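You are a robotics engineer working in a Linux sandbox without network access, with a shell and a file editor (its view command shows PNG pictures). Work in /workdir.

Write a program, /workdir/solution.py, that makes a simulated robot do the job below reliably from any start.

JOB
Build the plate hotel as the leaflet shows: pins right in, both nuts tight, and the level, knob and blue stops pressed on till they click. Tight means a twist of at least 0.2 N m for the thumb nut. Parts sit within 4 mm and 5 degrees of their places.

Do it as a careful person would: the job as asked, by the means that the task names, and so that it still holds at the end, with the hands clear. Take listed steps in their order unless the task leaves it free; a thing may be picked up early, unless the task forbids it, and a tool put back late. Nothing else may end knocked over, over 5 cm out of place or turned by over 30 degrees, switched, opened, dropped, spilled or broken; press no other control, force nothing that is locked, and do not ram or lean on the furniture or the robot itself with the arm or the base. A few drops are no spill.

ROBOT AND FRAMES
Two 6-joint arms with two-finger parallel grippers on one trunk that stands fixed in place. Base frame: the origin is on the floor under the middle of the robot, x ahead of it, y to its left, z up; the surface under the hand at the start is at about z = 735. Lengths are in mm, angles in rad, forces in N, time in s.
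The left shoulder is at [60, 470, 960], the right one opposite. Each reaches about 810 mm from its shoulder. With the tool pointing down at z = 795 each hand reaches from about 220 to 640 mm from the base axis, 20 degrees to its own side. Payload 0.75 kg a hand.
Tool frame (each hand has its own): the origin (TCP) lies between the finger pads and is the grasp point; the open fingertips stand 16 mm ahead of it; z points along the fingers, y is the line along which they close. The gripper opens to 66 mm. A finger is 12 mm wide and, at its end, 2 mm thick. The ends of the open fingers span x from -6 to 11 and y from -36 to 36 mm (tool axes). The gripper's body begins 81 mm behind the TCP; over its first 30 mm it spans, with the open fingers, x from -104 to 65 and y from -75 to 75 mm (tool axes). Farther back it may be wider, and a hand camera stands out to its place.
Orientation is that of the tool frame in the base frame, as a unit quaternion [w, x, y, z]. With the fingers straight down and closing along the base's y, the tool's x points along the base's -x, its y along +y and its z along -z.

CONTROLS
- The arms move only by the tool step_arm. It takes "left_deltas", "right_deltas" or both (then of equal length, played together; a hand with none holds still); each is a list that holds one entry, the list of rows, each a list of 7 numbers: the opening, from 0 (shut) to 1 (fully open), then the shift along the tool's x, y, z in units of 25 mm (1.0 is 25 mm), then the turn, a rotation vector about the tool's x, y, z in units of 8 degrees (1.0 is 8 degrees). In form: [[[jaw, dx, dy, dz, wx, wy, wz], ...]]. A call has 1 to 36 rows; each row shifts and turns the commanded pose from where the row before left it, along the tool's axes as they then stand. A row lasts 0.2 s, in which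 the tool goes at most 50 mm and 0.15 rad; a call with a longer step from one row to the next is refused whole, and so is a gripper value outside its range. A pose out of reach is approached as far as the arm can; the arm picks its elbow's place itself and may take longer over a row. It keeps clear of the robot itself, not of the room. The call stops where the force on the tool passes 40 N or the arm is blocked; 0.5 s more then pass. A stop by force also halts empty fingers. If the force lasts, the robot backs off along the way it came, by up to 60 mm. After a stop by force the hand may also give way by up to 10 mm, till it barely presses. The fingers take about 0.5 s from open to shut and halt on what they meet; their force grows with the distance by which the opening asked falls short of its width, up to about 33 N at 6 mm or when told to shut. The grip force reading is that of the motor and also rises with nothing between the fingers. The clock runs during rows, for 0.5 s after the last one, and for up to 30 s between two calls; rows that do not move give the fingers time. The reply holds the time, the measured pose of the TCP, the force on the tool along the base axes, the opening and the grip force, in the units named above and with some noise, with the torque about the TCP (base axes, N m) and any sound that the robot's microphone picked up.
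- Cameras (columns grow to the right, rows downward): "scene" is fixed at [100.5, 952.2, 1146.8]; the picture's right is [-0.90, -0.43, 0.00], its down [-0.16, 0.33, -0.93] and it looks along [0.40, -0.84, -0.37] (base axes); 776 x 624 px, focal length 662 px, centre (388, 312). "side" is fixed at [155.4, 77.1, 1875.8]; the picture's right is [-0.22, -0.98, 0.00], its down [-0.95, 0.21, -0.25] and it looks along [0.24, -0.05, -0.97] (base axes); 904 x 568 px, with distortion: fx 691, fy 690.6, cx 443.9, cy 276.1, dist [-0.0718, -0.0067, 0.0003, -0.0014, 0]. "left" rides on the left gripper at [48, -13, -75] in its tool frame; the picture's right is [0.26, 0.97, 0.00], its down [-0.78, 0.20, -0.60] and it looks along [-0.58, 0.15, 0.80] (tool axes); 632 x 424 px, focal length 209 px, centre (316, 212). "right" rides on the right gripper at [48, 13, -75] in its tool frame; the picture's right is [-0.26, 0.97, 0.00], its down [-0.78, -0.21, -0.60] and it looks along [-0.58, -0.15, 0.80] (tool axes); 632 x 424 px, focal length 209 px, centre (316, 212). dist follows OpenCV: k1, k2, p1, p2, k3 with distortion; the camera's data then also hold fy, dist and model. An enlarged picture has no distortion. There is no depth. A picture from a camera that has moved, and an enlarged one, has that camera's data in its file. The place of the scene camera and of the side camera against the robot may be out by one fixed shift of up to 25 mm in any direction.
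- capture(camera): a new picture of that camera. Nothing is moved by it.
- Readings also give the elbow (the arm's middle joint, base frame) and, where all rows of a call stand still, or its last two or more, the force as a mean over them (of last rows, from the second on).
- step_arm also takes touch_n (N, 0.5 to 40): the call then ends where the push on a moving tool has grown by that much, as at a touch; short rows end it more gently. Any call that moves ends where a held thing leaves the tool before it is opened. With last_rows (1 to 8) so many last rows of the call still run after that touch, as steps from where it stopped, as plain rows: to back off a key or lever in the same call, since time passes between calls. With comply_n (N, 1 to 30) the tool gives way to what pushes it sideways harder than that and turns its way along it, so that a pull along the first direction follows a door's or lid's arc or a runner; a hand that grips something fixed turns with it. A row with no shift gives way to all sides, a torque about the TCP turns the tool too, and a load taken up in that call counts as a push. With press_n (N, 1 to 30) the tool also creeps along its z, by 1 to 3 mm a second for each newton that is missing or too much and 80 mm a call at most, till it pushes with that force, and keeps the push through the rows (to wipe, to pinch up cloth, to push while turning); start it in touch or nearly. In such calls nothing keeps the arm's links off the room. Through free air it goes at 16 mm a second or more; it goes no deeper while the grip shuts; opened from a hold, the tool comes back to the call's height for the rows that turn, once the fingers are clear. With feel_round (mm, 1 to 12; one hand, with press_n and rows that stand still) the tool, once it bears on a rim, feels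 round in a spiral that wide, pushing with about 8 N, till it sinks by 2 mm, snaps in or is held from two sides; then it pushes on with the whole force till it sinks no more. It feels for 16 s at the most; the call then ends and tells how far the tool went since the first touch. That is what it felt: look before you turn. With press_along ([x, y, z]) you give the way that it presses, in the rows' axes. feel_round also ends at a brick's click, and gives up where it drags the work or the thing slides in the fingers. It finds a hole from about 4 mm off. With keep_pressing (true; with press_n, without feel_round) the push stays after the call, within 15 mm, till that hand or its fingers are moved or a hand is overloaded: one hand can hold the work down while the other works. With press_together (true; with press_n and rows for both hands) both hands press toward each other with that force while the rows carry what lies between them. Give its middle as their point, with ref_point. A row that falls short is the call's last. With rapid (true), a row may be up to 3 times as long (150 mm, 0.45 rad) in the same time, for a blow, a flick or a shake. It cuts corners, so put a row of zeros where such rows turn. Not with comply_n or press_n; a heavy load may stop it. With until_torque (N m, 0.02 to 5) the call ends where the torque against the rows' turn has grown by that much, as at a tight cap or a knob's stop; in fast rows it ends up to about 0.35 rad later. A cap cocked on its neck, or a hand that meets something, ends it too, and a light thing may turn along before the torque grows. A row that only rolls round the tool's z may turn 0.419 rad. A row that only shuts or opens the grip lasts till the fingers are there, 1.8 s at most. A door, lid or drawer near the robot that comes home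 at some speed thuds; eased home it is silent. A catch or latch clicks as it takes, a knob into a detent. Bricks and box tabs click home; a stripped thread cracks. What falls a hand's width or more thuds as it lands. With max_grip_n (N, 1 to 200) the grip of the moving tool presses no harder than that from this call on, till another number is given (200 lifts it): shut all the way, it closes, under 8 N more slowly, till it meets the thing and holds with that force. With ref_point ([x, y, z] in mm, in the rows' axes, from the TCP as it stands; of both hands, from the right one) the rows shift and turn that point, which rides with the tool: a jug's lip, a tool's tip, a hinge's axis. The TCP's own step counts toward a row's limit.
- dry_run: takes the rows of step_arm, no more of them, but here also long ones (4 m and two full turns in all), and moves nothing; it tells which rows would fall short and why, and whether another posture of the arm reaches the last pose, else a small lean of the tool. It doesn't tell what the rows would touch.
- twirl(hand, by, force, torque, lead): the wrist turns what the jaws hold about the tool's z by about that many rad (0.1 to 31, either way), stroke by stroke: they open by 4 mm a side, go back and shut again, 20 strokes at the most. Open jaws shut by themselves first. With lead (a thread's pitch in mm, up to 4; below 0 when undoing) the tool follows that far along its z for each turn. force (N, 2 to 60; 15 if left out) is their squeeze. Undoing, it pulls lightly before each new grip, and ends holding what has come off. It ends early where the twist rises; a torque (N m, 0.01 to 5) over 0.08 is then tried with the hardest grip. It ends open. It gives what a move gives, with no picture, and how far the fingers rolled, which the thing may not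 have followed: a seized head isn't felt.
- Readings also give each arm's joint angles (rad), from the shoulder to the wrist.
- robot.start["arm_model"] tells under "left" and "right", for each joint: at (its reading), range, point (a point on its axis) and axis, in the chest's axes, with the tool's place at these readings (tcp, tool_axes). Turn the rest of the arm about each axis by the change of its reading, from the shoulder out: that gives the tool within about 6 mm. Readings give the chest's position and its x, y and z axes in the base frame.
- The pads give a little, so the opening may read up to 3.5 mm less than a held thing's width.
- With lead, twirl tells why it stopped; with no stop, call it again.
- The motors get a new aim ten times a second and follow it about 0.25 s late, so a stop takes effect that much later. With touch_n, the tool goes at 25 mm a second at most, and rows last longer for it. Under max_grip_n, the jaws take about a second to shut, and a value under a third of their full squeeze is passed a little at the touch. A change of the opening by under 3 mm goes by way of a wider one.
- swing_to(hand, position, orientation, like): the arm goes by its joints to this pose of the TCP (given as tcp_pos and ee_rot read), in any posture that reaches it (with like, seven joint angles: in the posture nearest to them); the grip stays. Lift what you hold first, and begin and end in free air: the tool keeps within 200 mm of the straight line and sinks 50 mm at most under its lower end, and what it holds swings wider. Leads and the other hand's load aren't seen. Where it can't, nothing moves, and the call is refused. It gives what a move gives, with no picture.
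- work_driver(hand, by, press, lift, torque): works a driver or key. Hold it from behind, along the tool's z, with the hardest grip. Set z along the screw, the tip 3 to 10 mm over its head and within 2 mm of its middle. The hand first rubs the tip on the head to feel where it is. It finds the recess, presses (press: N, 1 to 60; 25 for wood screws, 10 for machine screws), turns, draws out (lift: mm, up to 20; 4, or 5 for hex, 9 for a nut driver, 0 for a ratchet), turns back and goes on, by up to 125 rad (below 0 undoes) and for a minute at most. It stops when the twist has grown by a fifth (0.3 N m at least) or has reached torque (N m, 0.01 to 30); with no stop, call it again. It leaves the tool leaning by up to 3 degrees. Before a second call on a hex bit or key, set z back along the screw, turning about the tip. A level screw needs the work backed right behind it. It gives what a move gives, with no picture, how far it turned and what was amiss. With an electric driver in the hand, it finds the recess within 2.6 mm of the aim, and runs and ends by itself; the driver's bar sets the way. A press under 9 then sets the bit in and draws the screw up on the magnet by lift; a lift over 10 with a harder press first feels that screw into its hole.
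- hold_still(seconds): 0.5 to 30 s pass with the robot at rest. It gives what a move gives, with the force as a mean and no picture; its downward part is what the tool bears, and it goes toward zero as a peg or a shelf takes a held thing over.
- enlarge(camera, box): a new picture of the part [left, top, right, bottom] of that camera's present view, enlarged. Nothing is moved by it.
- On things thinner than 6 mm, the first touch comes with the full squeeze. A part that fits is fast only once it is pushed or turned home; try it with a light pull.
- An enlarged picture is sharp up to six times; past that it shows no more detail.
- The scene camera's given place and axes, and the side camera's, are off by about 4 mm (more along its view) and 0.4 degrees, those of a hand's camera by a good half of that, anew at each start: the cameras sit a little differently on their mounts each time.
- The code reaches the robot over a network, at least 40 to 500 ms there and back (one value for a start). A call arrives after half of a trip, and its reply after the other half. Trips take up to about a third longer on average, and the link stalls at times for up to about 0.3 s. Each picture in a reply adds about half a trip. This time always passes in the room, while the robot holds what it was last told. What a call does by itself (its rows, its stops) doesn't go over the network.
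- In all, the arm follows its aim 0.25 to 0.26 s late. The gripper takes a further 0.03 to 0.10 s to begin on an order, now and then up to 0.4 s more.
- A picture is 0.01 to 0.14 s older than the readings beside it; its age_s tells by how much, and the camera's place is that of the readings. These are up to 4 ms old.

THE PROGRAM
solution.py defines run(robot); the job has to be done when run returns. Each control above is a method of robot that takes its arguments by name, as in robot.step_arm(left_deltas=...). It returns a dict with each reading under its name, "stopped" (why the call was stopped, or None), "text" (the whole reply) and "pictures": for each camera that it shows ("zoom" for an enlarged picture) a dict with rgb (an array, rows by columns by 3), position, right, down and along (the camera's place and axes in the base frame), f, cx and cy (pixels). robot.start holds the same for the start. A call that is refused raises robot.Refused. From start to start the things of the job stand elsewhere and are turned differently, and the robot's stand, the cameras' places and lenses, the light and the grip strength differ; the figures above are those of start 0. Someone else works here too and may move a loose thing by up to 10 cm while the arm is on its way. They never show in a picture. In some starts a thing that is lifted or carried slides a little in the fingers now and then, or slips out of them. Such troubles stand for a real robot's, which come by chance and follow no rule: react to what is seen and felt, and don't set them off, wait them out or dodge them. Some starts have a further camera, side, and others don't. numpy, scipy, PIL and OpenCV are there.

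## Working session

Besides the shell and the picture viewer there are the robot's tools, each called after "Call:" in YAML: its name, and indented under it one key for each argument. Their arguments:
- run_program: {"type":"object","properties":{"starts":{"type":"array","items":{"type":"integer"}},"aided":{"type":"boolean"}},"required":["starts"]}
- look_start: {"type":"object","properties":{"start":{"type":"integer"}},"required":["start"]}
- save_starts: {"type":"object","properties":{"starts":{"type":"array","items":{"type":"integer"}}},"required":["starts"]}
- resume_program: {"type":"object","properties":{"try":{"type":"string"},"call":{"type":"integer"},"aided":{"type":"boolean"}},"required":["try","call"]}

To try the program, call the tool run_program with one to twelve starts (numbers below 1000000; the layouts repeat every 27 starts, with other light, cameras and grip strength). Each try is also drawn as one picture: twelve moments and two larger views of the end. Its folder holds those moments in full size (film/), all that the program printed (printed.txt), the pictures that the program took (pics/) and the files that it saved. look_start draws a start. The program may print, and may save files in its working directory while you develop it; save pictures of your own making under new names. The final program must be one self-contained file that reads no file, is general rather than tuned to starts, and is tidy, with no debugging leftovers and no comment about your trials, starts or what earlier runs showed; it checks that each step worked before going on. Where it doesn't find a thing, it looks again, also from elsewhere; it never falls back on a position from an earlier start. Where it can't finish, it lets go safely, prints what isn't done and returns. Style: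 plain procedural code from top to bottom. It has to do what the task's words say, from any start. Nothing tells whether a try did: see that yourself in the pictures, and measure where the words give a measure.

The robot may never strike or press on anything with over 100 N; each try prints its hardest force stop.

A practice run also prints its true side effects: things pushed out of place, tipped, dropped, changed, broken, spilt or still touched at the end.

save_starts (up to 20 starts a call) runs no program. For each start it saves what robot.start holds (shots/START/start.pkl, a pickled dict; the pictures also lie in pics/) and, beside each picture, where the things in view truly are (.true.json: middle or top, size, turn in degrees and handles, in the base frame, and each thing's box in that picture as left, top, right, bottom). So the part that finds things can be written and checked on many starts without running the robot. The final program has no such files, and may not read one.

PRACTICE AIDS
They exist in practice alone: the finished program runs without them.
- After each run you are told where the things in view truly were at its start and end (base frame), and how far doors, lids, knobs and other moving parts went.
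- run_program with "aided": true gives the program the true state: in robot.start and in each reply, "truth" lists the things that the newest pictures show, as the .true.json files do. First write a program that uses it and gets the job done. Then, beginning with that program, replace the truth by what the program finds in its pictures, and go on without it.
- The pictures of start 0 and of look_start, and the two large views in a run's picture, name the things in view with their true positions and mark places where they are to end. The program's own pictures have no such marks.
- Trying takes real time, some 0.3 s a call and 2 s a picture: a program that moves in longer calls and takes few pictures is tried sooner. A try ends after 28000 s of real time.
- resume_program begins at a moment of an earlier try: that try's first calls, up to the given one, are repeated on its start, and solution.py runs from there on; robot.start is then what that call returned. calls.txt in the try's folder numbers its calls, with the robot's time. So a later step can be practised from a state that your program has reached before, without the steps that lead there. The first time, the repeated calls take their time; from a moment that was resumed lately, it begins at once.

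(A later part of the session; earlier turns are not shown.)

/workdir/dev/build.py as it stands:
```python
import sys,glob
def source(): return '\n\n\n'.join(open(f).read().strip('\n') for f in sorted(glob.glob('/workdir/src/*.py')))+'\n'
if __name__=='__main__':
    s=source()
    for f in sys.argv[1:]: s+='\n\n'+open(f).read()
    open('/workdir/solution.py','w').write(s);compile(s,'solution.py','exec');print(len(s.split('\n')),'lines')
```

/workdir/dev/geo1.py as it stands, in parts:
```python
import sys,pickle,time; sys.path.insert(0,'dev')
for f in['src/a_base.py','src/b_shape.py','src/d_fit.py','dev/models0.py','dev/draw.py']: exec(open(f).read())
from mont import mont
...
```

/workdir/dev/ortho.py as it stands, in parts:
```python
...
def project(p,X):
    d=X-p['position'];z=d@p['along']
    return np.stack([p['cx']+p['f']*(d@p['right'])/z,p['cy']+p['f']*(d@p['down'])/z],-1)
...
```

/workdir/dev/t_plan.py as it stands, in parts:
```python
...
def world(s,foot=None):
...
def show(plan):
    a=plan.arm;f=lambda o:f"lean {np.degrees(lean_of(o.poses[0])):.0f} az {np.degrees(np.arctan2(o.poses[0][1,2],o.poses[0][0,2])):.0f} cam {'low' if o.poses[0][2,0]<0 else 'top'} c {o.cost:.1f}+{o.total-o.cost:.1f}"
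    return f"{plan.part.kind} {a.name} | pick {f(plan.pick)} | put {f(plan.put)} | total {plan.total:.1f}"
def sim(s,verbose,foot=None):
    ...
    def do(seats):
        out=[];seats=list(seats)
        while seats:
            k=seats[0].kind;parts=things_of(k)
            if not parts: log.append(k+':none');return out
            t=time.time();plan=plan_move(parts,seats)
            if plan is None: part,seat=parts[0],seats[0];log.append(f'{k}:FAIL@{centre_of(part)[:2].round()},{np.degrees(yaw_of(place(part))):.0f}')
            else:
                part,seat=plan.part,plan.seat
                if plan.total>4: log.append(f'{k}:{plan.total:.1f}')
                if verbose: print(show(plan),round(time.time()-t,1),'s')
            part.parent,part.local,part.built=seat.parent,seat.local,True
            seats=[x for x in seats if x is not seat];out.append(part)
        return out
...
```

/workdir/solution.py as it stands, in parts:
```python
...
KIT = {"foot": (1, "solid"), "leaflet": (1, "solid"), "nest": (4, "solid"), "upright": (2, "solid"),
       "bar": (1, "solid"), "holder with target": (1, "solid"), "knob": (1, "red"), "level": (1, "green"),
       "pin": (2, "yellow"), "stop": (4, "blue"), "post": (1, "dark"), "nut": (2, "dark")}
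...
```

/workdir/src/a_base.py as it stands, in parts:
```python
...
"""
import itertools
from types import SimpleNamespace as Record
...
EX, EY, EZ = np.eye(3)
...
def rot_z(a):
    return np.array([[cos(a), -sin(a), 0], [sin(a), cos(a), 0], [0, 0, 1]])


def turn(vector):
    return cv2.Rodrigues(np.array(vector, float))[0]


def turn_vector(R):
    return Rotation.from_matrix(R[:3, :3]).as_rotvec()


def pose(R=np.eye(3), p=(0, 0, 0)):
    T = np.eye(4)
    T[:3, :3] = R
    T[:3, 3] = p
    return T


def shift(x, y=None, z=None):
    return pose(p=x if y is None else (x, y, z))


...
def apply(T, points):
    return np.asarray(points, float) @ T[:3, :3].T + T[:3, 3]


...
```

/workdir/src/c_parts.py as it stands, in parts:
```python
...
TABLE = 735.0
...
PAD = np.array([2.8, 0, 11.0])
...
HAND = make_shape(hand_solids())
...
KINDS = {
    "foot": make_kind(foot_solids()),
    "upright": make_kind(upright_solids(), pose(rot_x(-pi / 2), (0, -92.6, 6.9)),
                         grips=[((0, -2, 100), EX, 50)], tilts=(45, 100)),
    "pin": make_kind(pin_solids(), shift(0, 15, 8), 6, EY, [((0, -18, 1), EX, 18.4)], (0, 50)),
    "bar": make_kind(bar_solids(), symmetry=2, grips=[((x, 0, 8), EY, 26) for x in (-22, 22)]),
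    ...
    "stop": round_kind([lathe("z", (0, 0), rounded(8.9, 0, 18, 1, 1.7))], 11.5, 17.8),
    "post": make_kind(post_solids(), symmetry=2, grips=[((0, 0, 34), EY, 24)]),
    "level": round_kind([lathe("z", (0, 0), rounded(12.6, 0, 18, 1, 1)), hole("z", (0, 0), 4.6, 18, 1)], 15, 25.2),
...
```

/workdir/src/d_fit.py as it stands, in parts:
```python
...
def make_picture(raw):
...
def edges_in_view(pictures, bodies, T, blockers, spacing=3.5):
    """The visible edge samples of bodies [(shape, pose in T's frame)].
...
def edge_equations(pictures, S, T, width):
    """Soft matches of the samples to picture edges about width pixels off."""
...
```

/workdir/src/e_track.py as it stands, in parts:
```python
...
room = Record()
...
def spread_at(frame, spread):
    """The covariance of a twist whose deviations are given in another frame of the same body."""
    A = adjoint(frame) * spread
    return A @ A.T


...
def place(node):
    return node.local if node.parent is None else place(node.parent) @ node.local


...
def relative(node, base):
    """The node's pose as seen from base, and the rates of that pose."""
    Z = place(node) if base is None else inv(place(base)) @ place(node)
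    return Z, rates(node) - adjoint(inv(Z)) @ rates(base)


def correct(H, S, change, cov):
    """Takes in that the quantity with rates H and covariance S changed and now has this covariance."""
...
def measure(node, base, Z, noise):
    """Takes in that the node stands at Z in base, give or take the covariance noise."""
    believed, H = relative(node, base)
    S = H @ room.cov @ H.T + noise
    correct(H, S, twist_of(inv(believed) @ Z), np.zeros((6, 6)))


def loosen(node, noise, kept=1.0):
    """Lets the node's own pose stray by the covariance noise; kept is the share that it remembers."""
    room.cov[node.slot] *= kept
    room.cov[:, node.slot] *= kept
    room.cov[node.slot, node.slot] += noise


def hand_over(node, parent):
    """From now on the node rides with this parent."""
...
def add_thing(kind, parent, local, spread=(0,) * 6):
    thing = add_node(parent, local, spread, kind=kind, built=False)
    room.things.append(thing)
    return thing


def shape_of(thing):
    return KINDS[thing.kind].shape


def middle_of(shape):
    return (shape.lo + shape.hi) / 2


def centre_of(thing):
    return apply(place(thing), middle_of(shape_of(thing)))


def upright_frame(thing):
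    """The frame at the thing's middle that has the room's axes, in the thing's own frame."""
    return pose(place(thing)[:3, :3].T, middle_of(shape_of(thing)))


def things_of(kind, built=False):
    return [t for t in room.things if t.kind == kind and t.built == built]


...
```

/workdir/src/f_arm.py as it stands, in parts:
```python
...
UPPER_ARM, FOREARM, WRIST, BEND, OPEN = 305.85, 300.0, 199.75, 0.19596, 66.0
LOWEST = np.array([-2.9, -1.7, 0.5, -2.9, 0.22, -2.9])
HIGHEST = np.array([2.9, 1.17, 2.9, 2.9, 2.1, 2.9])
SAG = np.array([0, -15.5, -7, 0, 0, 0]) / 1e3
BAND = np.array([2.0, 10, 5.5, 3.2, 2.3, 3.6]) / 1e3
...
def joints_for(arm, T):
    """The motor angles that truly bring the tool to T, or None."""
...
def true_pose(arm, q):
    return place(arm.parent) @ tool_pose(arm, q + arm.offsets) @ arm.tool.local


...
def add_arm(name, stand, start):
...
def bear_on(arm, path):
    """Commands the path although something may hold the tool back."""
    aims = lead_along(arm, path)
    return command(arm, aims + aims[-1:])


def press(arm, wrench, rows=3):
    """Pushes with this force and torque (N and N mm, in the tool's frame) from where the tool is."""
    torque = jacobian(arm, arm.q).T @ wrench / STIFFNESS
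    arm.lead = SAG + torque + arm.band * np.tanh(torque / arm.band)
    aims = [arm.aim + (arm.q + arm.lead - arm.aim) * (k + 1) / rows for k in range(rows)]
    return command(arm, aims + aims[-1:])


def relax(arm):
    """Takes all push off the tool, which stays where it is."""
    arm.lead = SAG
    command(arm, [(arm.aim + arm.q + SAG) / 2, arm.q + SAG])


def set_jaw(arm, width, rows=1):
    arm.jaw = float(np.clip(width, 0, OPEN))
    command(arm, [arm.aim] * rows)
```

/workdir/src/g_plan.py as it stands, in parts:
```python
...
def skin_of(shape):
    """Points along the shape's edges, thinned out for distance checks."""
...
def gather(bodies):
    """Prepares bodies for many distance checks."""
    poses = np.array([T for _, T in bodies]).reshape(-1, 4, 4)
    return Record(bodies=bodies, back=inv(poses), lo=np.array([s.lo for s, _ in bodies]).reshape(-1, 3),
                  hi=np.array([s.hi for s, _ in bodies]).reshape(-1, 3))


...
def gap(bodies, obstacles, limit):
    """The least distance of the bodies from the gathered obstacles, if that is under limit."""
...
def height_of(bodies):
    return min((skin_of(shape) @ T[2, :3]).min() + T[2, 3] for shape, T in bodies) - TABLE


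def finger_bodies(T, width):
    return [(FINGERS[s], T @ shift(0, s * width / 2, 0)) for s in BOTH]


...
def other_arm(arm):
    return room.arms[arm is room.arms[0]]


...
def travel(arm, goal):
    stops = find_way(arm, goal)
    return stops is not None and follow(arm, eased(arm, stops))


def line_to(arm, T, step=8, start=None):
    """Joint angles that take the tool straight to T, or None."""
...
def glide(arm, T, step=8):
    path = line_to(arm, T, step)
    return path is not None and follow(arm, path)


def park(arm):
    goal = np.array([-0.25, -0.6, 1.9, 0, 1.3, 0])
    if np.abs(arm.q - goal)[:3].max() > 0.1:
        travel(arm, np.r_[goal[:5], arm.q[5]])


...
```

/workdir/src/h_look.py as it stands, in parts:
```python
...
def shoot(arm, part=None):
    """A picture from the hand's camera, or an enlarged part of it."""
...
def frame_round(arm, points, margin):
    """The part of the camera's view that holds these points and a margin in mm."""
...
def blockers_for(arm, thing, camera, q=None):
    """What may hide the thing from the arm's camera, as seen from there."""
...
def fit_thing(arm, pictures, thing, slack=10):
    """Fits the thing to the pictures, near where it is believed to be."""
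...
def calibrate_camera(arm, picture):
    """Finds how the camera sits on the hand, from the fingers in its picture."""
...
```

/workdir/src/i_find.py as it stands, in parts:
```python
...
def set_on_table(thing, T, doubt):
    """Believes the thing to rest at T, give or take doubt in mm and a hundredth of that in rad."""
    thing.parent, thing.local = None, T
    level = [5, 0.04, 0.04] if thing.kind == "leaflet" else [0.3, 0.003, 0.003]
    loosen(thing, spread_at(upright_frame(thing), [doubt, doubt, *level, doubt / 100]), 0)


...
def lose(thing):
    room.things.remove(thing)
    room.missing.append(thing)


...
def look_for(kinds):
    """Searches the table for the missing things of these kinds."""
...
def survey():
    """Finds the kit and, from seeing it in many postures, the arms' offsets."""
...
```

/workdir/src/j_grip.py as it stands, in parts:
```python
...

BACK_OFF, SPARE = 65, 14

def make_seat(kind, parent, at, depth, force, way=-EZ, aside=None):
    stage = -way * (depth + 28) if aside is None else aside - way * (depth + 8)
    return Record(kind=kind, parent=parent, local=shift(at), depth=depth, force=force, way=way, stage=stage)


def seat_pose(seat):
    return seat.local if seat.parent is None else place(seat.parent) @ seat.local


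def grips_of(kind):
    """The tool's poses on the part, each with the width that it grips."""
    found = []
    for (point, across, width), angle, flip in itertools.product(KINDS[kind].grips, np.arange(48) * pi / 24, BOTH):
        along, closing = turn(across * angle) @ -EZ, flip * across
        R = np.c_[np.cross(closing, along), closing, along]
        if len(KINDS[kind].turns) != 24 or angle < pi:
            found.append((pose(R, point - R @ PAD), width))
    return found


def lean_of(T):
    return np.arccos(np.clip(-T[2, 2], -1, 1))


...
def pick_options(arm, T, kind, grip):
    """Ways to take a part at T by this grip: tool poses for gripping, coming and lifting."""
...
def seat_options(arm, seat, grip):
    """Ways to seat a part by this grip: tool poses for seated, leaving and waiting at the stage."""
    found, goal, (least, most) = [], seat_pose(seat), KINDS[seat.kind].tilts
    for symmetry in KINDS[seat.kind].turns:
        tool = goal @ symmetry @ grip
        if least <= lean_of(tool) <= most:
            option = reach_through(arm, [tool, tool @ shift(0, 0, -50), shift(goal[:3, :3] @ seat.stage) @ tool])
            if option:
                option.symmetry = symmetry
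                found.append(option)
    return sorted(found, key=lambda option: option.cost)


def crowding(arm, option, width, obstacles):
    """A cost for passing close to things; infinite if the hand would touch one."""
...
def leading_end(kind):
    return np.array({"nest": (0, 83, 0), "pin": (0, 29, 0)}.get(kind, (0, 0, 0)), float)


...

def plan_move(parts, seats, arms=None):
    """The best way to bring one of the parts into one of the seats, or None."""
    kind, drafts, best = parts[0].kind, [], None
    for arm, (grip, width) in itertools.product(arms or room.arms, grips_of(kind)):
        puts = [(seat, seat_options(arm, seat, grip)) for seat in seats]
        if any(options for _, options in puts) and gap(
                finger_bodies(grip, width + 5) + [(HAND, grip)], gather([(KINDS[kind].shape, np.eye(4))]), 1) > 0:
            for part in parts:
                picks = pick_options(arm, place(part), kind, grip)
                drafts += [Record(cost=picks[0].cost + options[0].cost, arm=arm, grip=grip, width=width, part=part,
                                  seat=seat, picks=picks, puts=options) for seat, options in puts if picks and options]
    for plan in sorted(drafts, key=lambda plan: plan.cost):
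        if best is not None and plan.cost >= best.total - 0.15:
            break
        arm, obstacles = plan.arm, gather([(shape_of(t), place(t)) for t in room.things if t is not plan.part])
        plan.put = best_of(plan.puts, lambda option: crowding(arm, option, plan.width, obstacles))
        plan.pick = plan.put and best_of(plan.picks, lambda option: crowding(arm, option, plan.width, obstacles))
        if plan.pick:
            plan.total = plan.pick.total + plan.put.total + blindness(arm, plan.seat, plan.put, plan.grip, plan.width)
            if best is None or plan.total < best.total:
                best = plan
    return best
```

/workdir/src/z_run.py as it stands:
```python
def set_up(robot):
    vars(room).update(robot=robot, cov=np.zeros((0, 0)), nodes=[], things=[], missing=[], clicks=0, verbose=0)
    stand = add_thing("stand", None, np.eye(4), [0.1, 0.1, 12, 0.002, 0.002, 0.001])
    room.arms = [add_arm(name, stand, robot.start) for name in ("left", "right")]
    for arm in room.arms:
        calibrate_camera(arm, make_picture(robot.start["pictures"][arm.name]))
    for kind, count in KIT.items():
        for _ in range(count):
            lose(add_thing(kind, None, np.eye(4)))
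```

```bash
cd /workdir; python - <<'EOF'
import re
def sub(f,a,b,n=1):
    s=open(f).read(); assert a in s,(f,a); open(f,'w').write(s.replace(a,b) if n==0 else s.replace(a,b,n))
sub('src/j_grip.py','''        along, closing = turn(across * angle) @ -EZ, flip * across
        R = np.c_[np.cross(closing, along), closing, along]
        if len(KINDS[kind].turns) != 24 or angle < pi:
            found.append((pose(R, point - R @ PAD), width))
    return found''','''        along, closing = turn(across * angle) @ -EZ, flip * across
        R, rest = np.c_[np.cross(closing, along), closing, along], KINDS[kind].rest
        grip = pose(R, point - R @ PAD)
        grip = shift(rest[2, :3] * max(0, 2.5 - TABLE - height_of(finger_bodies(rest @ grip, width)))) @ grip
        if ((len(KINDS[kind].turns) != 24 or angle < pi) and lean_of(rest @ grip) < radians(62) and gap(
                finger_bodies(grip, width + 5) + [(HAND, grip)], gather([(KINDS[kind].shape, np.eye(4))]), 1) > 0):
            found.append((grip, width))
    return found''')
sub('src/j_grip.py','def grips_of(kind):','@functools.cache\ndef grips_of(kind):')
sub('src/a_base.py','import itertools','import functools\nimport itertools')
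sub('src/j_grip.py','''        if any(options for _, options in puts) and gap(
                finger_bodies(grip, width + 5) + [(HAND, grip)], gather([(KINDS[kind].shape, np.eye(4))]), 1) > 0:
''','''        if any(options for _, options in puts):
''')
sub('src/j_grip.py','''    found, goal, (least, most) = [], seat_pose(seat), KINDS[seat.kind].tilts
''','''    found, goal = [], seat_pose(seat)
    least, most = (0, radians(62)) if seat.parent is None else KINDS[seat.kind].tilts
''')
s=open('src/j_grip.py').read()
s+='''

def free_spots(part):
    """Seats on the table with room around them, in a mixed order that starts near the part."""
    rest, chance, spots = KINDS[part.kind].rest, np.random.RandomState(len(room.log)), []
    obstacles = gather([(shape_of(t), place(t)) for t in room.things if t is not part])
    for x, y, yaw in chance.uniform((280, -480, -pi), (640, 480, pi), (500, 3)):
        spot = make_seat(part.kind, None, (0, 0, 0), 0, 0, -rest[2, :3])
        spot.local = pose(rot_z(yaw), (x, y, TABLE)) @ rest
        if gap([(shape_of(part), spot.local)], obstacles, 18) >= 18:
            spots.append(spot)
    return sorted(spots, key=lambda spot: norm(spot.local[:3, 3] - centre_of(part)) * chance.uniform(0.2, 1) + 200
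                  * chance.uniform())


def plan_by_table(parts, seats, bound):
    """The first of two moves that bring a part to a seat by way of the table and cost less than bound."""
    best = None
    for count, (part, spot) in enumerate(pair for pairs in zip(*[[(p, s) for s in free_spots(p)] for p in parts])
                                         for pair in pairs):
        if count > (25 if best or bound < np.inf else 150):
            break
        lying, part.local = part.local, spot.local
        second = plan_move([part], seats, bound)
        part.local = lying
        first = second and plan_move([part], [spot], bound - second.total)
        if first:
            best, bound = first, first.total + second.total
    return best


def plan_next(parts, seats):
    direct = plan_move(parts, seats)
    if direct and direct.total < 4.5:
        return direct
    return plan_by_table(parts, seats, direct.total - 1.5 if direct else np.inf) or direct
'''
s=s.replace('def plan_move(parts, seats, arms=None):','def plan_move(parts, seats, bound=np.inf):').replace('arms or room.arms','room.arms')
s=s.replace('''        if best is not None and plan.cost >= best.total - 0.15:
            break
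        arm, obs''','''        if plan.cost >= bound - 0.15:
            break
        arm, obs''').replace('''            if best is None or plan.total < best.total:
                best = plan
''','''            if plan.total < bound:
                best, bound = plan, plan.total
''')
open('src/j_grip.py','w').write(s)
sub('src/z_run.py','clicks=0,','clicks=0, log=[],')
sub('dev/t_plan.py','''t=time.time();plan=plan_move(parts,seats)
''','''t=time.time();plan=plan_next(parts,seats)
            if plan and plan.seat.parent is None:
                log.append(f'{k}:via({time.time()-t:.0f}s)');room.log.append(1);plan.part.local=plan.seat.local
                if verbose: print('via',plan.seat.local[:2,3].round(),show(plan),round(time.time()-t,1),'s')
                continue
''')
EOF
time python dev/t_plan.py 1 3
```

```text
upright left | pick lean 23 az -84 cam low c 0.2+0.0 | put lean 68 az 0 cam top c 0.2+0.0 | total 0.5 0.1 s
upright right | pick lean 23 az 88 cam low c 0.2+0.0 | put lean 68 az 0 cam top c 0.2+0.0 | total 0.5 0.0 s
via [ 535. -370.] pin right | pick lean 15 az 170 cam low c 0.1+0.7 | put lean 15 az -127 cam low c 0.0+0.0 | total 0.8 1.1 s
pin right | pick lean 38 az 53 cam top c 0.4+1.0 | put lean 38 az 0 cam top c 0.1+1.0 | total 2.7 0.1 s
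via [592. 450.] pin left | pick lean 0 az 0 cam top c 0.0+0.0 | put lean 0 az 0 cam top c 0.0+0.0 | total 0.0 0.5 s
pin left | pick lean 38 az -86 cam top c 0.4+0.1 | put lean 38 az 0 cam top c 0.1+1.0 | total 1.7 0.0 s
via [ 469. -439.] bar right | pick lean 0 az 0 cam top c 0.0+0.0 | put lean 0 az 0 cam top c 0.0+0.0 | total 0.0 1.0 s
bar right | pick lean 38 az -121 cam top c 0.3+0.1 | put lean 38 az 90 cam top c 0.2+0.0 | total 2.2 0.1 s
nut right | pick lean 23 az 23 cam low c 0.1+0.0 | put lean 23 az 45 cam low c 0.0+0.6 | total 1.5 0.3 s
nut left | pick lean 30 az -49 cam low c 0.2+0.0 | put lean 30 az -45 cam low c 0.1+0.6 | total 1.8 0.1 s
knob left | pick lean 45 az -105 cam low c 0.4+0.0 | put lean 45 az -45 cam low c 0.0+0.0 | total 0.5 0.1 s
nest left | pick lean 30 az 178 cam top c 0.2+0.0 | put lean 30 az 0 cam top c 0.1+0.0 | total 0.7 0.5 s
nest right | pick lean 30 az 54 cam top c 0.3+0.0 | put lean 30 az 0 cam top c 0.1+0.0 | total 0.9 0.2 s
stop left | pick lean 0 az 0 cam top c 0.0+0.0 | put lean 0 az 0 cam top c 0.0+0.4 | total 0.7 1.8 s
stop right | pick lean 8 az 15 cam low c 0.1+0.0 | put lean 8 az 75 cam low c 0.0+0.6 | total 1.0 0.9 s
nest right | pick lean 0 az 0 cam top c 0.0+0.0 | put lean 0 az 0 cam top c 0.0+0.0 | total 0.8 0.3 s
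nest left | pick lean 23 az 8 cam top c 0.4+0.0 | put lean 23 az 0 cam top c 0.0+0.0 | total 0.9 0.1 s
stop left | pick lean 8 az -64 cam top c 0.0+0.0 | put lean 8 az -105 cam top c 0.0+0.5 | total 0.9 0.9 s
stop right | pick lean 30 az 15 cam low c 0.2+0.0 | put lean 30 az 60 cam low c 0.0+0.8 | total 1.3 0.3 s
level left | pick lean 38 az 60 cam top c 0.3+0.0 | put lean 38 az -105 cam top c 0.1+1.0 | total 1.7 0.4 s
target right | pick lean 8 az 167 cam top c 0.0+0.0 | put lean 8 az 90 cam top c 0.0+0.6 | total 0.8 0.0 s
3 [455. -30.] -90 ['pin:via(1s)', 'pin:via(1s)', 'bar:via(1s)', 'post:FAIL@[ 743. -216.],-5']
real	0m25.048s
user	0m25.080s
sys	0m0.080s
```

```bash
cd /workdir; cat > /tmp/d1.py <<'EOF'
exec(open('dev/t_plan.py').read().split("if __name__=='__main__':\n    for s in sys.argv[2:]: sim")[0])
world('3');F=things_of('foot')[0];F.built=True
p=things_of('post')[0]
print([(t.kind,centre_of(t)[:2].round()) for t in room.things if norm(centre_of(t)-centre_of(p))<250])
arm=room.arms[1]
for grip,width in grips_of('post'):
    po=pick_options(arm,place(p),'post',grip)
    obs=gather([(shape_of(t), place(t)) for t in room.things if t is not p])
    print(grip[:3,2].round(2),[joints_for(arm,place(p)@s@grip) for s in KINDS['post'].turns],[crowding(arm,o,width,obs) for o in po])
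EOF
python /tmp/d1.py 2>&1 | head -70; python - <<'EOF'
import json,glob,numpy as np
names={'hotel foot':'foot','slotted upright':'upright','locking pin':'pin','plate nest':'nest','tie bar':'bar','target post':'post','camera target':'target','thumb nut':'nut','plate stop':'stop'}
R={}
for s in list(range(0,29)):
    T={}
    for f in glob.glob(f'/workdir/shots/{s}/pics/*.true.json'):
        for t in json.load(open(f))['things']:
            if t['name'] in names: T[(names[t['name']],tuple(t['centre']))]=t
    for (k,c),t in T.items():
        d=np.hypot(c[0]-60,abs(c[1])-470)
        R.setdefault(k,[]).append((round(d),s,c[0],c[1],t['yaw']))
for k in R: print(k,sorted(R[k])[-5:])
EOF
```

```text
[('post', array([ 743., -216.])), ('nut', array([ 590., -247.])), ('stop', array([ 660., -230.])), ('stop', array([ 640., -340.]))]
[ 0.  0. -1.] [None, None] []
[ 0.  0. -1.] [None, None] []
[-0.13  0.   -0.99] [None, None] []
[-0.13  0.   -0.99] [None, None] []
[-0.26  0.   -0.97] [None, None] []
[-0.26  0.   -0.97] [None, None] []
[-0.38  0.   -0.92] [None, None] []
[-0.38  0.   -0.92] [None, None] []
[-0.5   0.   -0.87] [None, None] []
[-0.5   0.   -0.87] [None, None] []
[-0.61  0.   -0.79] [None, None] []
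[-0.61  0.   -0.79] [None, None] []
[-0.71  0.   -0.71] [None, None] []
[-0.71  0.   -0.71] [None, None] []
[-0.79  0.   -0.61] [None, None] []
[-0.79  0.   -0.61] [None, None] []
[-0.87  0.   -0.5 ] [None, None] []
[-0.87  0.   -0.5 ] [None, None] []
[ 0.87  0.   -0.5 ] [None, None] []
[ 0.87  0.   -0.5 ] [None, None] []
[ 0.79  0.   -0.61] [None, None] []
[ 0.79  0.   -0.61] [None, None] []
[ 0.71  0.   -0.71] [None, None] []
[ 0.71  0.   -0.71] [None, None] []
[ 0.61  0.   -0.79] [None, None] []
[ 0.61  0.   -0.79] [None, None] []
[ 0.5   0.   -0.87] [None, None] []
[ 0.5   0.   -0.87] [None, None] []
[ 0.38  0.   -0.92] [None, None] []
[ 0.38  0.   -0.92] [None, None] []
[ 0.26  0.   -0.97] [None, None] []
[ 0.26  0.   -0.97] [None, None] []
[ 0.13  0.   -0.99] [None, None] []
[ 0.13  0.   -0.99] [None, None] []
foot [(624, 0, 496.0, 23.0, 0.0), (624, 27, 496.0, 23.0, 0.0), (651, 20, 525.0, -15.0, 92.0), (666, 11, 595.0, -73.0, 1.0), (676, 15, 624.0, -98.0, 172.0)]
upright [(491, 22, 504.0, 260.0, 1.0), (493, 23, 531.0, -323.0, 179.0), (495, 0, 487.0, -219.0, -177.0), (496, 27, 488.0, -219.0, -177.0), (506, 9, 521.0, 261.0, 5.0)]
pin [(455, 27, 255.0, -59.0, -90.0), (456, 2, 224.0, 45.0, -104.0), (458, 14, 261.0, 58.0, -122.0), (474, 20, 349.0, 94.0, -106.0), (499, 15, 404.0, 108.0, -81.0)]
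nest [(407, 0, 319.0, -156.0, -83.0), (407, 27, 319.0, -156.0, -83.0), (415, 14, 325.0, 150.0, -91.0), (532, 11, 438.0, 95.0, -90.0), (706, 25, 692.0, -156.0, 159.0)]
bar [(498, 18, 245.0, -8.0, -89.0), (502, 9, 265.0, -12.0, -76.0), (502, 10, 273.0, -15.0, -104.0), (506, 25, 260.0, -5.0, 103.0), (547, 15, 378.0, -25.0, -94.0)]
post [(655, 28, 581.0, 73.0, 78.0), (668, 4, 649.0, -155.0, 139.0), (694, 8, 754.0, -477.0, -97.0), (715, 10, 761.0, -331.0, -50.0), (729, 3, 743.0, -216.0, -5.0)]
target [(588, 20, 647.0, -500.0, -9.0), (609, 4, 669.0, -485.0, -30.0), (635, 14, 693.0, -514.0, 37.0), (650, 0, 675.0, -259.0, -3.0), (650, 27, 675.0, -259.0, -3.0)]
nut [(679, 2, 600.0, -59.0, -81.0), (689, 21, 652.0, -118.0, -145.0), (694, 22, 627.0, 69.0, 171.0), (697, 10, 621.0, 56.0, 81.0), (722, 20, 713.0, -163.0, -34.0)]
stop [(629, 25, 638.0, 222.0, -72.0), (648, 7, 614.0, 134.0, -172.0), (654, 14, 617.0, 128.0, 28.0), (658, 13, 675.0, 237.0, 164.0), (713, 20, 663.0, 90.0, 130.0)]
```

```bash
cd /workdir; python - <<'EOF'
import pickle,numpy as np
st=pickle.load(open('shots/3/start.pkl','rb'))
m=st['arm_model']['right']
print(m if not isinstance(m,dict) else {k:v for k,v in m.items()})
EOF
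grep -l -i "click" runs/*/* 2>/dev/null | head -3; ls runs/013_start3; head -c 1200 runs/013_start3/calls.txt
```

```text
{'at': [0.7114, 0.12863, 0.0, 1.42995, -0.00017, 1.59418, 0.70843], 'range': [[-3.05433, 3.05433], [-1.81514, 1.22173], [0.0, 0.0], [0.03491, 3.10669], [-3.05433, 3.05433], [-1.8326, 2.19911], [-3.05433, 3.05433]], 'point': [[60.0, -470.0, -48.1], [60.0, -470.0, 0.0], [60.0, -470.0, 0.0], [133.9, -406.3, 289.9], [285.4, -275.7, 292.3], [361.1, -210.5, 293.5], [360.2, -211.2, 188.8]], 'axis': [[0.0, 0.0, 1.0], [-0.6529, 0.7574, 0.0], [0.0, 0.0, 0.0], [-0.6529, 0.7574, 0.0], [0.7574, 0.6529, 0.0121], [-0.6529, 0.7574, -0.0002], [-0.0085, -0.0075, -0.9999]], 'slides': [False, False, False, False, False, False, False], 'tcp': [359.5, -212.0, 93.8], 'tool_axes': [[-1.0, -0.0022, 0.0077], [-0.0022, 1.0, -0.0075], [-0.0077, -0.0075, -0.9999]]}
runs/009_start3/log.pkl
runs/010_start3/log.pkl
runs/012_start20/solution.py
calls.txt
film
film.png
pics
printed.txt
solution.py
1 3.2 s step_arm
2 5.0 s step_arm
3 5.1 s enlarge
4 5.2 s enlarge
5 7.0 s step_arm
6 7.1 s enlarge
7 7.2 s enlarge
8 9.2 s step_arm
9 9.3 s enlarge
10 9.4 s enlarge
11 13.1 s step_arm
12 13.1 s enlarge
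13 13.2 s enlarge
14 19.0 s step_arm
15 19.1 s enlarge
16 19.2 s enlarge
17 23.9 s step_arm
18 27.3 s step_arm
19 27.4 s enlarge
20 27.5 s enlarge
21 29.4 s step_arm
22 29.4 s enlarge
23 29.6 s enlarge
24 31.6 s step_arm
25 31.7 s enlarge
26 31.8 s enlarge
27 35.5 s step_arm
28 35.6 s enlarge
29 35.7 s enlarge
30 41.5 s step_arm
31 41.6 s enlarge
32 41.7 s enlarge
33 46.4 s step_arm
```

```bash
cd /workdir; cat > dev/sub.py <<'EOF'
def sub(f,a,b,n=1):
    f='/workdir/'+f
    s=open(f).read(); assert a in s,(f,a); open(f,'w').write(s.replace(a,b) if n==0 else s.replace(a,b,n))
def redef(f,name,new):
    import re
    f='/workdir/'+f
    s=open(f).read(); m=re.search(r'^def '+name+r'\(.*?(?=^\n\n(?:\S)|\Z)',s,re.S|re.M); assert m,(f,name)
    open(f,'w').write(s[:m.start()]+(new.strip('\n')+'\n' if new else '')+s[m.end()+(0 if new else 2):])
EOF
python - <<'EOF'
exec(open('/workdir/dev/sub.py').read())
sub('src/f_arm.py','2.9, 1.17,','2.9, 1.2,')
sub('src/j_grip.py','radians(62)','LOW_LEAN',0)
sub('src/j_grip.py','BACK_OFF, SPARE = 65, 14','BACK_OFF, SPARE, LOW_LEAN = 65, 14, radians(70)')
sub('src/c_parts.py','grips=[((0, 0, 34), EY, 24)]','grips=[((0, 0, 34), EY, 24), ((0, 0, 49), EY, 12.4)]')
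EOF
time python dev/t_plan.py 0 2 3 4 5 6 7 8 9 10 12 13 > /tmp/p1.txt & cd /workdir; python dev/t_plan.py 0 14 16 17 18 21 22 23 24 25 26 28 > /tmp/p2.txt; wait; cat /tmp/p1.txt /tmp/p2.txt
```

```text
2 [405. -80.] -90 ['pin:via(1s)', 'pin:via(1s)', 'bar:FAIL@[222. -91.],-110', 'nut:FAIL@[600. -59.],-81', 'nest:via(2s)']
3 [455. -30.] -90 ['pin:via(1s)', 'pin:via(1s)', 'bar:via(1s)']
4 [455. -30.] -90 ['pin:via(1s)', 'pin:via(1s)', 'nest:via(2s)', 'post:FAIL@[ 649. -155.],139', 'target:FAIL@[ 669. -485.],-30']
5 [455. -30.] -90 ['pin:via(1s)', 'pin:via(1s)']
6 [405.  20.] -90 ['pin:via(1s)', 'pin:FAIL@[ 253. -146.],-90', 'bar:FAIL@[220.  12.],106', 'nest:via(2s)']
7 [455. -30.] -90 ['pin:via(1s)', 'pin:via(1s)']
8 [455. -30.] -90 ['pin:via(1s)', 'pin:via(1s)', 'post:FAIL@[ 754. -477.],-97']
9 [455. -30.] -90 ['pin:via(1s)', 'pin:via(1s)']
10 [455. -30.] -90 ['pin:via(1s)', 'pin:via(1s)', 'bar:via(1s)', 'nut:FAIL@[621.  56.],81', 'nut:FAIL@[599. -91.],32', 'post:FAIL@[ 761. -331.],-50']
12 [455. -30.] -90 ['pin:via(2s)', 'pin:via(1s)', 'target:FAIL@[ 647. -467.],5']
13 [455. -30.] -90 ['pin:via(1s)', 'pin:via(1s)', 'nut:FAIL@[ 610. -100.],-125']
14 [455. -80.] -90 ['upright:FAIL@[473. 219.],0', 'pin:via(1s)', 'pin:via(1s)', 'nut:FAIL@[ 602. -123.],-129', 'knob:FAIL@[530. 440.],-90', 'nest:via(1s)', 'target:FAIL@[ 693. -514.],37']
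16 [405. -80.] -90 ['pin:via(1s)', 'pin:via(1s)', 'bar:FAIL@[243. -77.],-97', 'nest:via(1s)', 'nest:FAIL@[297. 335.],-93']
17 [455. -30.] -90 ['pin:via(1s)', 'pin:via(1s)', 'bar:via(2s)']
18 [405.  20.] -90 ['pin:via(1s)', 'pin:via(1s)', 'bar:FAIL@[245.  -8.],-89', 'stop:FAIL@[ 660. -230.],-90', 'post:FAIL@[ 677. -255.],139']
21 [405.  20.] -90 ['pin:via(1s)', 'pin:via(1s)', 'nut:FAIL@[563.  85.],106', 'nest:via(2s)', 'nest:via(1s)']
22 [455. -30.] -90 ['pin:via(1s)', 'pin:via(1s)', 'bar:via(1s)', 'stop:FAIL@[ 640. -340.],-90']
23 [455. -30.] -90 ['pin:via(1s)', 'pin:via(1s)']
24 [405.  20.] -90 ['pin:via(2s)', 'pin:via(1s)', 'bar:FAIL@[228.  24.],-68']
25 [455. -30.] -90 ['pin:via(1s)', 'pin:via(1s)', 'nest:via(1s)', 'nest:FAIL@[ 692. -156.],159']
26 [405.  20.] -90 ['pin:via(1s)', 'pin:via(1s)', 'bar:FAIL@[240.  29.],-80', 'stop:FAIL@[ 660. -230.],-90']
28 [405.  20.] -90 ['pin:via(1s)', 'pin:via(1s)', 'bar:FAIL@[202.  11.],-83', 'post:FAIL@[581.  73.],78']
real	5m56.893s
user	5m54.329s
sys	0m0.100s
```

```bash
cd /workdir; cat > src/k_work.py <<'EOF'
# ---------------------------------------------------------------- taking a part and fitting it

def look_over(arm, points, margin):
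    """The camera's whole view and, if the points fill little of it, an enlargement of them."""
    part = frame_round(arm, points, margin)
    return [shoot(arm)] + ([] if part is None else [shoot(arm, part)])


def play_of(thing):
    """The covariance by which the thing may stray without being noticed."""
    if thing.parent is None:
        return spread_at(upright_frame(thing), [1.5, 1.5, 0.05, 0.001, 0.001, 0.015])
    if thing.built:
        return spread_at(shift(leading_end(thing.kind)), [0.4, 0.4, 0.6, 0.015, 0.015, 0.015])
    return spread_at(inv(thing.local) @ shift(PAD), [1.5, 0.1, 1.5, 0.006, 0.06, 0.006])


def follow_up(arm, pictures, thing, least=0.55):
    """Observes a thing that may have strayed, and takes it to have strayed no more than it must."""
    before, fits = room.cov, []
    for scale in (0.08, 1, 3.5):
        room.cov = before.copy()
        loosen(thing, play_of(thing) * scale ** 2)
        fit = fit_thing(arm, pictures, thing)
        if fit.count < 12:
            room.cov = before
            return None
        if fit.match >= least and fit.surprise < 25:
            fits.append((fit, room.cov))
    for fit, room.cov in fits:
        if fit.score > 0.95 * max(other.score for other, _ in fits):
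            correct(fit.H, fit.S, fit.change, fit.cov)
            return True
    room.cov = before
    return False


def steer(arm, goal, point=PAD, tolerance=0.7, tries=3):
    """Brings the tool to the goal, till this point of it is within the tolerance."""
    for _ in range(tries):
        if not glide(arm, goal):
            return False
        if norm(apply(goal, point) - apply(place(arm.tool), point)) < tolerance:
            break
    return True


def holds(arm, width):
    return max(width - 5, 1.2) < arm.width < width + 4


def close_on(arm, part, grip, width):
    """Shuts the fingers; they centre and square the part between them."""
    set_jaw(arm, 0)
    if not holds(arm, width):
        return False
    hand_over(part, arm.tool)
    pads = inv(part.local) @ shift(PAD)
    loosen(part, spread_at(pads, [0.3, 2.5, 0.3, 0.04, 0.01, 0.06]))
    measure(part, arm.tool, inv(grip), spread_at(pads, [30, 0.15, 30, 0.006, 1, 0.006]))
    return True


def let_go(arm, width):
    """Opens the fingers, leaves what they held where it is and backs away."""
    set_jaw(arm, min(width + SPARE - 2, OPEN))
    return glide(arm, place(arm.tool) @ shift(0, 0, -50))


def take(plan):
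    """Picks the part up. If it is not where it was, it is marked as missing."""
    arm, part = plan.arm, plan.part
    park(other_arm(arm))
    arm.jaw = min(plan.width + SPARE, OPEN)
    if not travel(arm, plan.pick.path[1]):
        return False
    if not follow_up(arm, look_over(arm, apply(place(part), skin_of(shape_of(part))), 10), part, 0.6):
        lose(part)
        return False
    grip = plan.pick.symmetry @ plan.grip
    goal = place(part) @ grip
    if not (glide(arm, goal @ shift(0, 0, -12), 14) and steer(arm, goal, PAD, 1.2) and close_on(arm, part, grip, plan.width)):
        let_go(arm, plan.width)
        return False
    glide(arm, shift(0, 0, 45) @ place(arm.tool))
    follow_up(arm, look_over(arm, apply(place(part), skin_of(shape_of(part))), 6), part)
    return True


def tool_at(plan, offset):
    """The tool's pose that holds the part at this offset from its seat."""
    return seat_pose(plan.seat) @ shift(offset) @ plan.put.symmetry @ inv(plan.part.local @ plan.pick.symmetry)


def offset_of(plan):
    """Where the part's leading end is, from where it belongs."""
    tip = leading_end(plan.part.kind)
    return apply(inv(seat_pose(plan.seat)) @ place(plan.part), tip) - tip


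def still_out(plan):
    return -offset_of(plan) @ plan.seat.way


def look_at_fit(plan):
    """Looks at the part's leading end and at the mouth of its seat."""
    arm, part, seat = plan.arm, plan.part, plan.seat
    tip = leading_end(part.kind)
    points = [apply(place(part), tip), apply(seat_pose(seat), tip - seat.depth * seat.way)]
    pictures = look_over(arm, points, np.clip(norm(shape_of(part).hi - shape_of(part).lo) / 1.5, 22, 34))
    return [follow_up(arm, pictures, thing) for thing in (part, seat.parent)]


def search_pattern(way, step):
    """Offsets across the way, from the middle outward."""
    a, b = [axis for axis in np.eye(3) if axis @ way == 0]
    rings = [(0, 1), (0, 1), (1, 6), (1.9, 10)]
    return [step * r * (a * cos(2 * pi * 0.382 * k) + b * sin(2 * pi * 0.382 * k)) for r, count in rings for k in range(count)]


def enter(plan):
    """Brings the part's leading end into the mouth of its seat."""
    arm, seat = plan.arm, plan.seat
    for aside in search_pattern(seat.way, 1.2):
        glide(arm, tool_at(plan, aside - seat.way * (seat.depth + 8)))
        look_at_fit(plan)
        tip = apply(plan.part.local, leading_end(plan.part.kind))
        steer(arm, tool_at(plan, aside - seat.way * (seat.depth + 3)), tip, 0.8, 2)
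        path = line_to(arm, tool_at(plan, aside - seat.way * (seat.depth - 7)), 2.5)
        if path is None or not holds(arm, plan.width):
            return False
        bear_on(arm, path)
        if still_out(plan) < seat.depth - 3:
            return True
        relax(arm)
    return False


def push_home(plan):
    """Slides the entered part to the end of its way and presses it there."""
    arm, seat = plan.arm, plan.seat
    bear_on(arm, line_to(arm, tool_at(plan, seat.way * 2), 5) or [arm.q])
    force = (inv(place(arm.tool)) @ seat_pose(seat))[:3, :3] @ seat.way * seat.force
    press(arm, np.r_[force, np.cross(PAD, force)])
    relax(arm)
    return still_out(plan) < 2.5


def release(plan):
    """Leaves the part in its seat."""
    part, seat = plan.part, plan.seat
    hand_over(part, seat.parent)
    part.built = seat.parent is not None
    loosen(part, play_of(part))
    home = seat.local @ plan.put.symmetry @ inv(plan.pick.symmetry)
    if part.built:
        measure(part, seat.parent, home, play_of(part))
    else:
        set_on_table(part, shift(*part.local[:2, 3] - home[:2, 3], 0) @ home, 3)
    let_go(plan.arm, plan.width)


def fit(plan):
    arm, seat = plan.arm, plan.seat
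    stage = joints_for(arm, tool_at(plan, seat.stage))
    if stage is None or not travel(arm, stage) or not holds(arm, plan.width):
        return False
    if seat.parent is None:
        steer(arm, tool_at(plan, -4 * seat.way))
        bear_on(arm, line_to(arm, tool_at(plan, 3 * seat.way), 3) or [arm.q])
        relax(arm)
    else:
        look_at_fit(plan)
        if not (enter(plan) and push_home(plan)):
            return False
    release(plan)
    return follow_up(arm, look_over(arm, apply(place(plan.part), skin_of(shape_of(plan.part))), 15), plan.part)
EOF
cat > src/z_run.py <<'EOF'
# ---------------------------------------------------------------- the job

def set_up(robot):
    vars(room).update(robot=robot, cov=np.zeros((0, 0)), nodes=[], things=[], missing=[], clicks=0, log=[], verbose=0)
    stand = add_thing("stand", None, np.eye(4), [0.1, 0.1, 12, 0.002, 0.002, 0.001])
    room.arms = [add_arm(name, stand, robot.start) for name in ("left", "right")]
    for arm in room.arms:
        calibrate_camera(arm, make_picture(robot.start["pictures"][arm.name]))
    for kind, count in KIT.items():
        for _ in range(count):
            lose(add_thing(kind, None, np.eye(4)))


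def is_filled(seat):
    return any(t.parent is seat.parent and norm(t.local[:3, 3] - seat.local[:3, 3]) < 10
               for t in things_of(seat.kind, True))


def fill(seats):
    """Fits a part into each of the seats. Returns whether that worked."""
    for _ in range(5 * len(seats)):
        empty = [seat for seat in seats if not is_filled(seat)]
        if not empty:
            return True
        kind = empty[0].kind
        look_for([kind])
        plan = things_of(kind) and plan_next(things_of(kind), empty)
        room.log.append(kind)
        if not plan:
            return False
        if take(plan) and not fit(plan):
            return False
    return False


def steps():
    """The leaflet's steps: for each a name and the seats to fill."""
    foot = things_of("foot")[0]
    yield "uprights", [make_seat("upright", foot, (x, 75.8, 14), 40, 8) for x in (-60, 60)]
    yield "pins", [make_seat("pin", foot, (x, 61.8, 34), 29, 8, EY) for x in (-60, 60)]
    yield "tie bar", [make_seat("bar", foot, (0, 75.8, 199.2), 23, 5)]
    uprights = things_of("upright", True)
    yield "thumb nuts", [make_seat("nut", upright, (0, 0, 195.2), 13, 5) for upright in uprights]
    yield "knob", [make_seat("knob", things_of("bar", True)[0], (0, 0, 10), 12, 20)]
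    for name, height in ("lower", 49.9), ("upper", 120.2):
        yield name + " nests", [make_seat("nest", u, (0, -93.1, height), 21.8, 4, aside=-25 * EY) for u in uprights]
        yield name + " stops", [make_seat("stop", nest, (0, -74.6, 29.8), 10, 20) for nest in things_of("nest", True)]
    yield "post", [make_seat("post", foot, (138, -59.8, 14), 16, 10)]
    yield "level", [make_seat("level", foot, (-135.3, -59.8, 14), 6, 20)]


def build():
    for name, seats in steps():
        if not fill(seats):
            print("Not done:", name, "and the steps after it.")
            return


def run(robot):
    set_up(robot)
    survey()
    build()
EOF
cat > dev/harness.py <<'EOF'
# ================= development harness
import pickle as _pk, time as _time, os as _os, re as _re, sys as _sys
np.set_printoptions(precision=2,suppress=True,linewidth=250)
class _Bot:
    def __init__(s,r,n=0): s.r=r;s.n=n;s.start=r.start;s.Refused=r.Refused;s.t=0;s.last=None
    def __getattr__(s,k):
        f=getattr(s.r,k)
        def g(**kw):
            o=f(**kw);s.n+=1;s.t=o.get('clock',s.t)
            if k not in('capture','enlarge'):
                s.last=o
                extra=[l for l in o['text'].split('\n') if l.strip() and not _re.match(r'(clock|left_|right_|chest)',l)]
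                if o.get('stopped') or extra: LOG('   reply',k,o.get('stopped'),extra)
            return o
        return g
_logf=None;_depth=[0];_ims=[]
def LOG(*a):
    global _logf
    if _logf is None: _logf=open('log.txt','a')
    print(f'[{room.robot.n} {room.robot.t:.0f}]',' '*_depth[0],*a,file=_logf,flush=True)
def CK(tag=''):
    d={k:v for k,v in vars(room).items() if k!='robot'}
    _pk.dump(d,open(f'ck_{room.robot.n}.pkl','wb'));LOG('CHECKPOINT',room.robot.n,tag)
def _wrap(name,pre=None,post=None):
    f=globals().get(name)
    if f is None: return
    def g(*a,**k):
        c=pre(*a,**k) if pre else None
        _depth[0]+=1
        try: r=f(*a,**k)
        finally: _depth[0]-=1
        if post: post(r,c,*a,**k)
        return r
    globals()[name]=g
def _draw(arm,p,things):
    im=(255*(p.rgb/255.)**0.75).astype(np.uint8).copy();c=place(arm.camera)
    for t in things:
        T=inv(c)@place(t);S=edges_in_view([p],[(shape_of(t),np.eye(4))],T,blockers_for(arm,t,c),7)
        if len(S):
            w=edge_equations([p],S,T,1)[2]
            for u,ww in zip(project(p,apply(T,S[:,:3])),w): cv2.circle(im,(int(u[0]*8),int(u[1]*8)),7,(0,255,0) if ww>0.4 else (255,0,0),-1,cv2.LINE_AA,3)
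    return im
_seen={}
def _post_fu(r,c,arm,pictures,thing,*a,**k):
    Z=inv(c)@relative(thing,arm.camera)[0];m=middle_of(shape_of(thing))
    f=_lastfits[-3:]
    LOG('see',thing.kind,r,'moved',place(thing)[:3,:3]@(apply(Z,m)-m),np.degrees(turn_vector(Z)).round(1),[(round(x.match,2),x.count,round(x.score),round(x.surprise)) for x in f]);_lastfits.clear()
    n=room.robot.n
    if _seen.get('n')!=n: _seen.update(n=n,things=[])
    _seen['things'].append(thing)
    if OVERLAYS:
        _os.makedirs('ov',exist_ok=True)
        cv2.imwrite(f'ov/{n:04d}.jpg',np.hstack([_draw(arm,p,_seen['things']) for p in pictures])[...,::-1],[1,88])
_lastfits=[]
def _showplan(plan):
    f=lambda o:f"lean {np.degrees(lean_of(o.poses[0])):.0f} az {np.degrees(np.arctan2(o.poses[0][1,2],o.poses[0][0,2])):.0f} cam {'low' if o.poses[0][2,0]<0 else 'top'} c {o.cost:.1f}+{o.total-o.cost:.1f}"
    return f"{plan.part.kind}@{centre_of(plan.part)[:2].round()} {plan.arm.name} -> {seat_pose(plan.seat)[:3,3].round()} | pick {f(plan.pick)} | put {f(plan.put)} | total {plan.total:.1f}"
_cur={}
def _off():
    p=_cur.get('plan')
    return (f'off {offset_of(p)} rot {np.degrees(turn_vector(inv(seat_pose(p.seat)@p.put.symmetry)@place(p.part)@p.pick.symmetry)).round(1)} w {p.arm.width:.1f} F {np.array(room.robot.last[p.arm.name+"_force"]).round()}' if p and p.part.parent is p.arm.tool and norm(offset_of(p))<100 else '')
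def _post_follow(r,c,arm,path):
    a,b=true_pose(arm,path[-1]),place(arm.tool)
    LOG('follow',arm.name,r,len(path),'miss',b[:3,3]-a[:3,3],'dq',((arm.q-path[-1])*1e3).round(1),_off())
def instrument():
    _wrap('fit_thing',None,lambda r,c,*a,**k:_lastfits.append(r))
    _wrap('follow_up',lambda arm,p,t,*a,**k:relative(t,arm.camera)[0],_post_fu)
    _wrap('plan_next',lambda *a:(CK(a[0][0].kind),_time.process_time())[1],lambda r,c,*a:(LOG('PLAN',r and _showplan(r),f'{_time.process_time()-c:.1f}s'),_cur.update(plan=r)))
    _wrap('follow',None,_post_follow)
    for n in ('bear_on','press','relax','set_jaw'): _wrap(n,None,lambda r,c,arm,*a,n=n,**k:LOG(n,r,f'w {arm.width:.1f}',_off()))
    for n in ('take','fit','enter','push_home','look_for','survey','tighten','recover'): _wrap(n,None,lambda r,c,*a,n=n,**k:LOG(n.upper(),r))
    for n in ('travel','glide'): _wrap(n,None,lambda r,c,*a,n=n,**k:r or LOG(n,'FAILED'))
    _wrap('study',None,lambda r,c,*a:LOG('study missing',[t.kind for t in room.missing]))
_run0=run
def run(robot):
    import traceback
    instrument();bot=_Bot(robot)
    try:
        if RESUME:
            vars(room).update(_pk.load(open(RESUME,'rb')));bot.n=int(_re.findall(r'ck_(\d+)',RESUME)[0]);room.robot=bot
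            for a in room.arms: a.band=getattr(a,'band',BAND.copy())
            EXPERIMENT()
        else:
            room.robot=bot;_run0(bot)
    except SystemExit: pass
    except Exception: print(traceback.format_exc()[-900:])
    CK('end');print('calls',bot.n,'t',round(bot.t),'built',sum(t.built for t in room.things))
EXPERIMENT=lambda:build()
RESUME=None;OVERLAYS=True
EOF
cat > dev/mk.sh <<'EOF'
#!/bin/bash
# usage: dev/mk.sh [checkpoint.pkl] [extra python text]
cd /workdir
echo "RESUME=$( [ -n "$1" ] && echo "'/workdir/runs/$1'" || echo None )" > /tmp/cfg.py
echo "$2" >> /tmp/cfg.py
python dev/build.py dev/harness.py /tmp/cfg.py
EOF
chmod +x dev/mk.sh; dev/mk.sh "" "
_s0=steps
def steps():
    for k,s in enumerate(_s0()):
        if k<1: yield s
        else: return
"
```

```text
1756 lines
```

Call:
run_program:
  starts: [3]

```text
start 3: the program ran to its end; ended at 148 s after 90 calls; force stops 0; side effects: none; picture: runs/014_start3/film.png
truly, at the start (base frame, mm): hotel foot middle [455.0, -30.0, 762.0], turned -90.0 degrees; slotted upright middle [485.0, 281.0, 747.0], turned 6.0 degrees; locking pin middle [278.0, 101.0, 743.0], turned -68.0 degrees; plate nest middle [334.0, 262.0, 755.0], turned -82.0 degrees; plate nest middle [365.0, 478.0, 755.0], turned 88.0 degrees; slotted upright middle [478.0, -333.0, 747.0], turned 178.0 degrees; locking pin middle [270.0, -159.0, 743.0], turned -100.0 degrees; plate nest middle [324.0, -268.0, 755.0], turned -100.0 degrees; plate nest middle [344.0, -476.0, 755.0], turned -36.0 degrees; tie bar middle [272.0, -45.0, 746.0], turned -109.0 degrees; target post middle [743.0, -216.0, 764.0], turned -5.0 degrees; camera target middle [568.0, -467.0, 771.0], turned -13.0 degrees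; thumb nut middle [621.0, 176.0, 744.0], turned -64.0 degrees; plate stop middle [574.0, 201.0, 744.0], turned -4.0 degrees; plate stop middle [565.0, 267.0, 744.0], turned -21.0 degrees; thumb nut middle [590.0, -247.0, 744.0], turned 53.0 degrees
truly, at the end (base frame, mm): hotel foot middle [455.0, -30.0, 762.0], turned -90.0 degrees; slotted upright middle [525.0, 30.0, 853.0], turned -90.0 degrees; locking pin middle [278.0, 101.0, 743.0], turned -68.0 degrees; plate nest middle [334.0, 262.0, 755.0], turned -82.0 degrees; plate nest middle [365.0, 478.0, 755.0], turned 88.0 degrees; slotted upright middle [525.0, -90.0, 853.0], turned -90.0 degrees; locking pin middle [270.0, -159.0, 743.0], turned -100.0 degrees; plate nest middle [324.0, -268.0, 755.0], turned -100.0 degrees; plate nest middle [344.0, -476.0, 755.0], turned -36.0 degrees; tie bar middle [272.0, -45.0, 746.0], turned -109.0 degrees; target post middle [743.0, -216.0, 764.0], turned -5.0 degrees; camera target middle [568.0, -467.0, 771.0], turned -13.0 degrees; thumb nut middle [621.0, 176.0, 744.0], turned -64.0 degrees; plate stop middle [574.0, 201.0, 744.0], turned -4.0 degrees; plate stop middle [565.0, 267.0, 744.0], turned -21.0 degrees; thumb nut middle [590.0, -247.0, 744.0], turned 53.0 degrees
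calls 90 t 148 built 2
```

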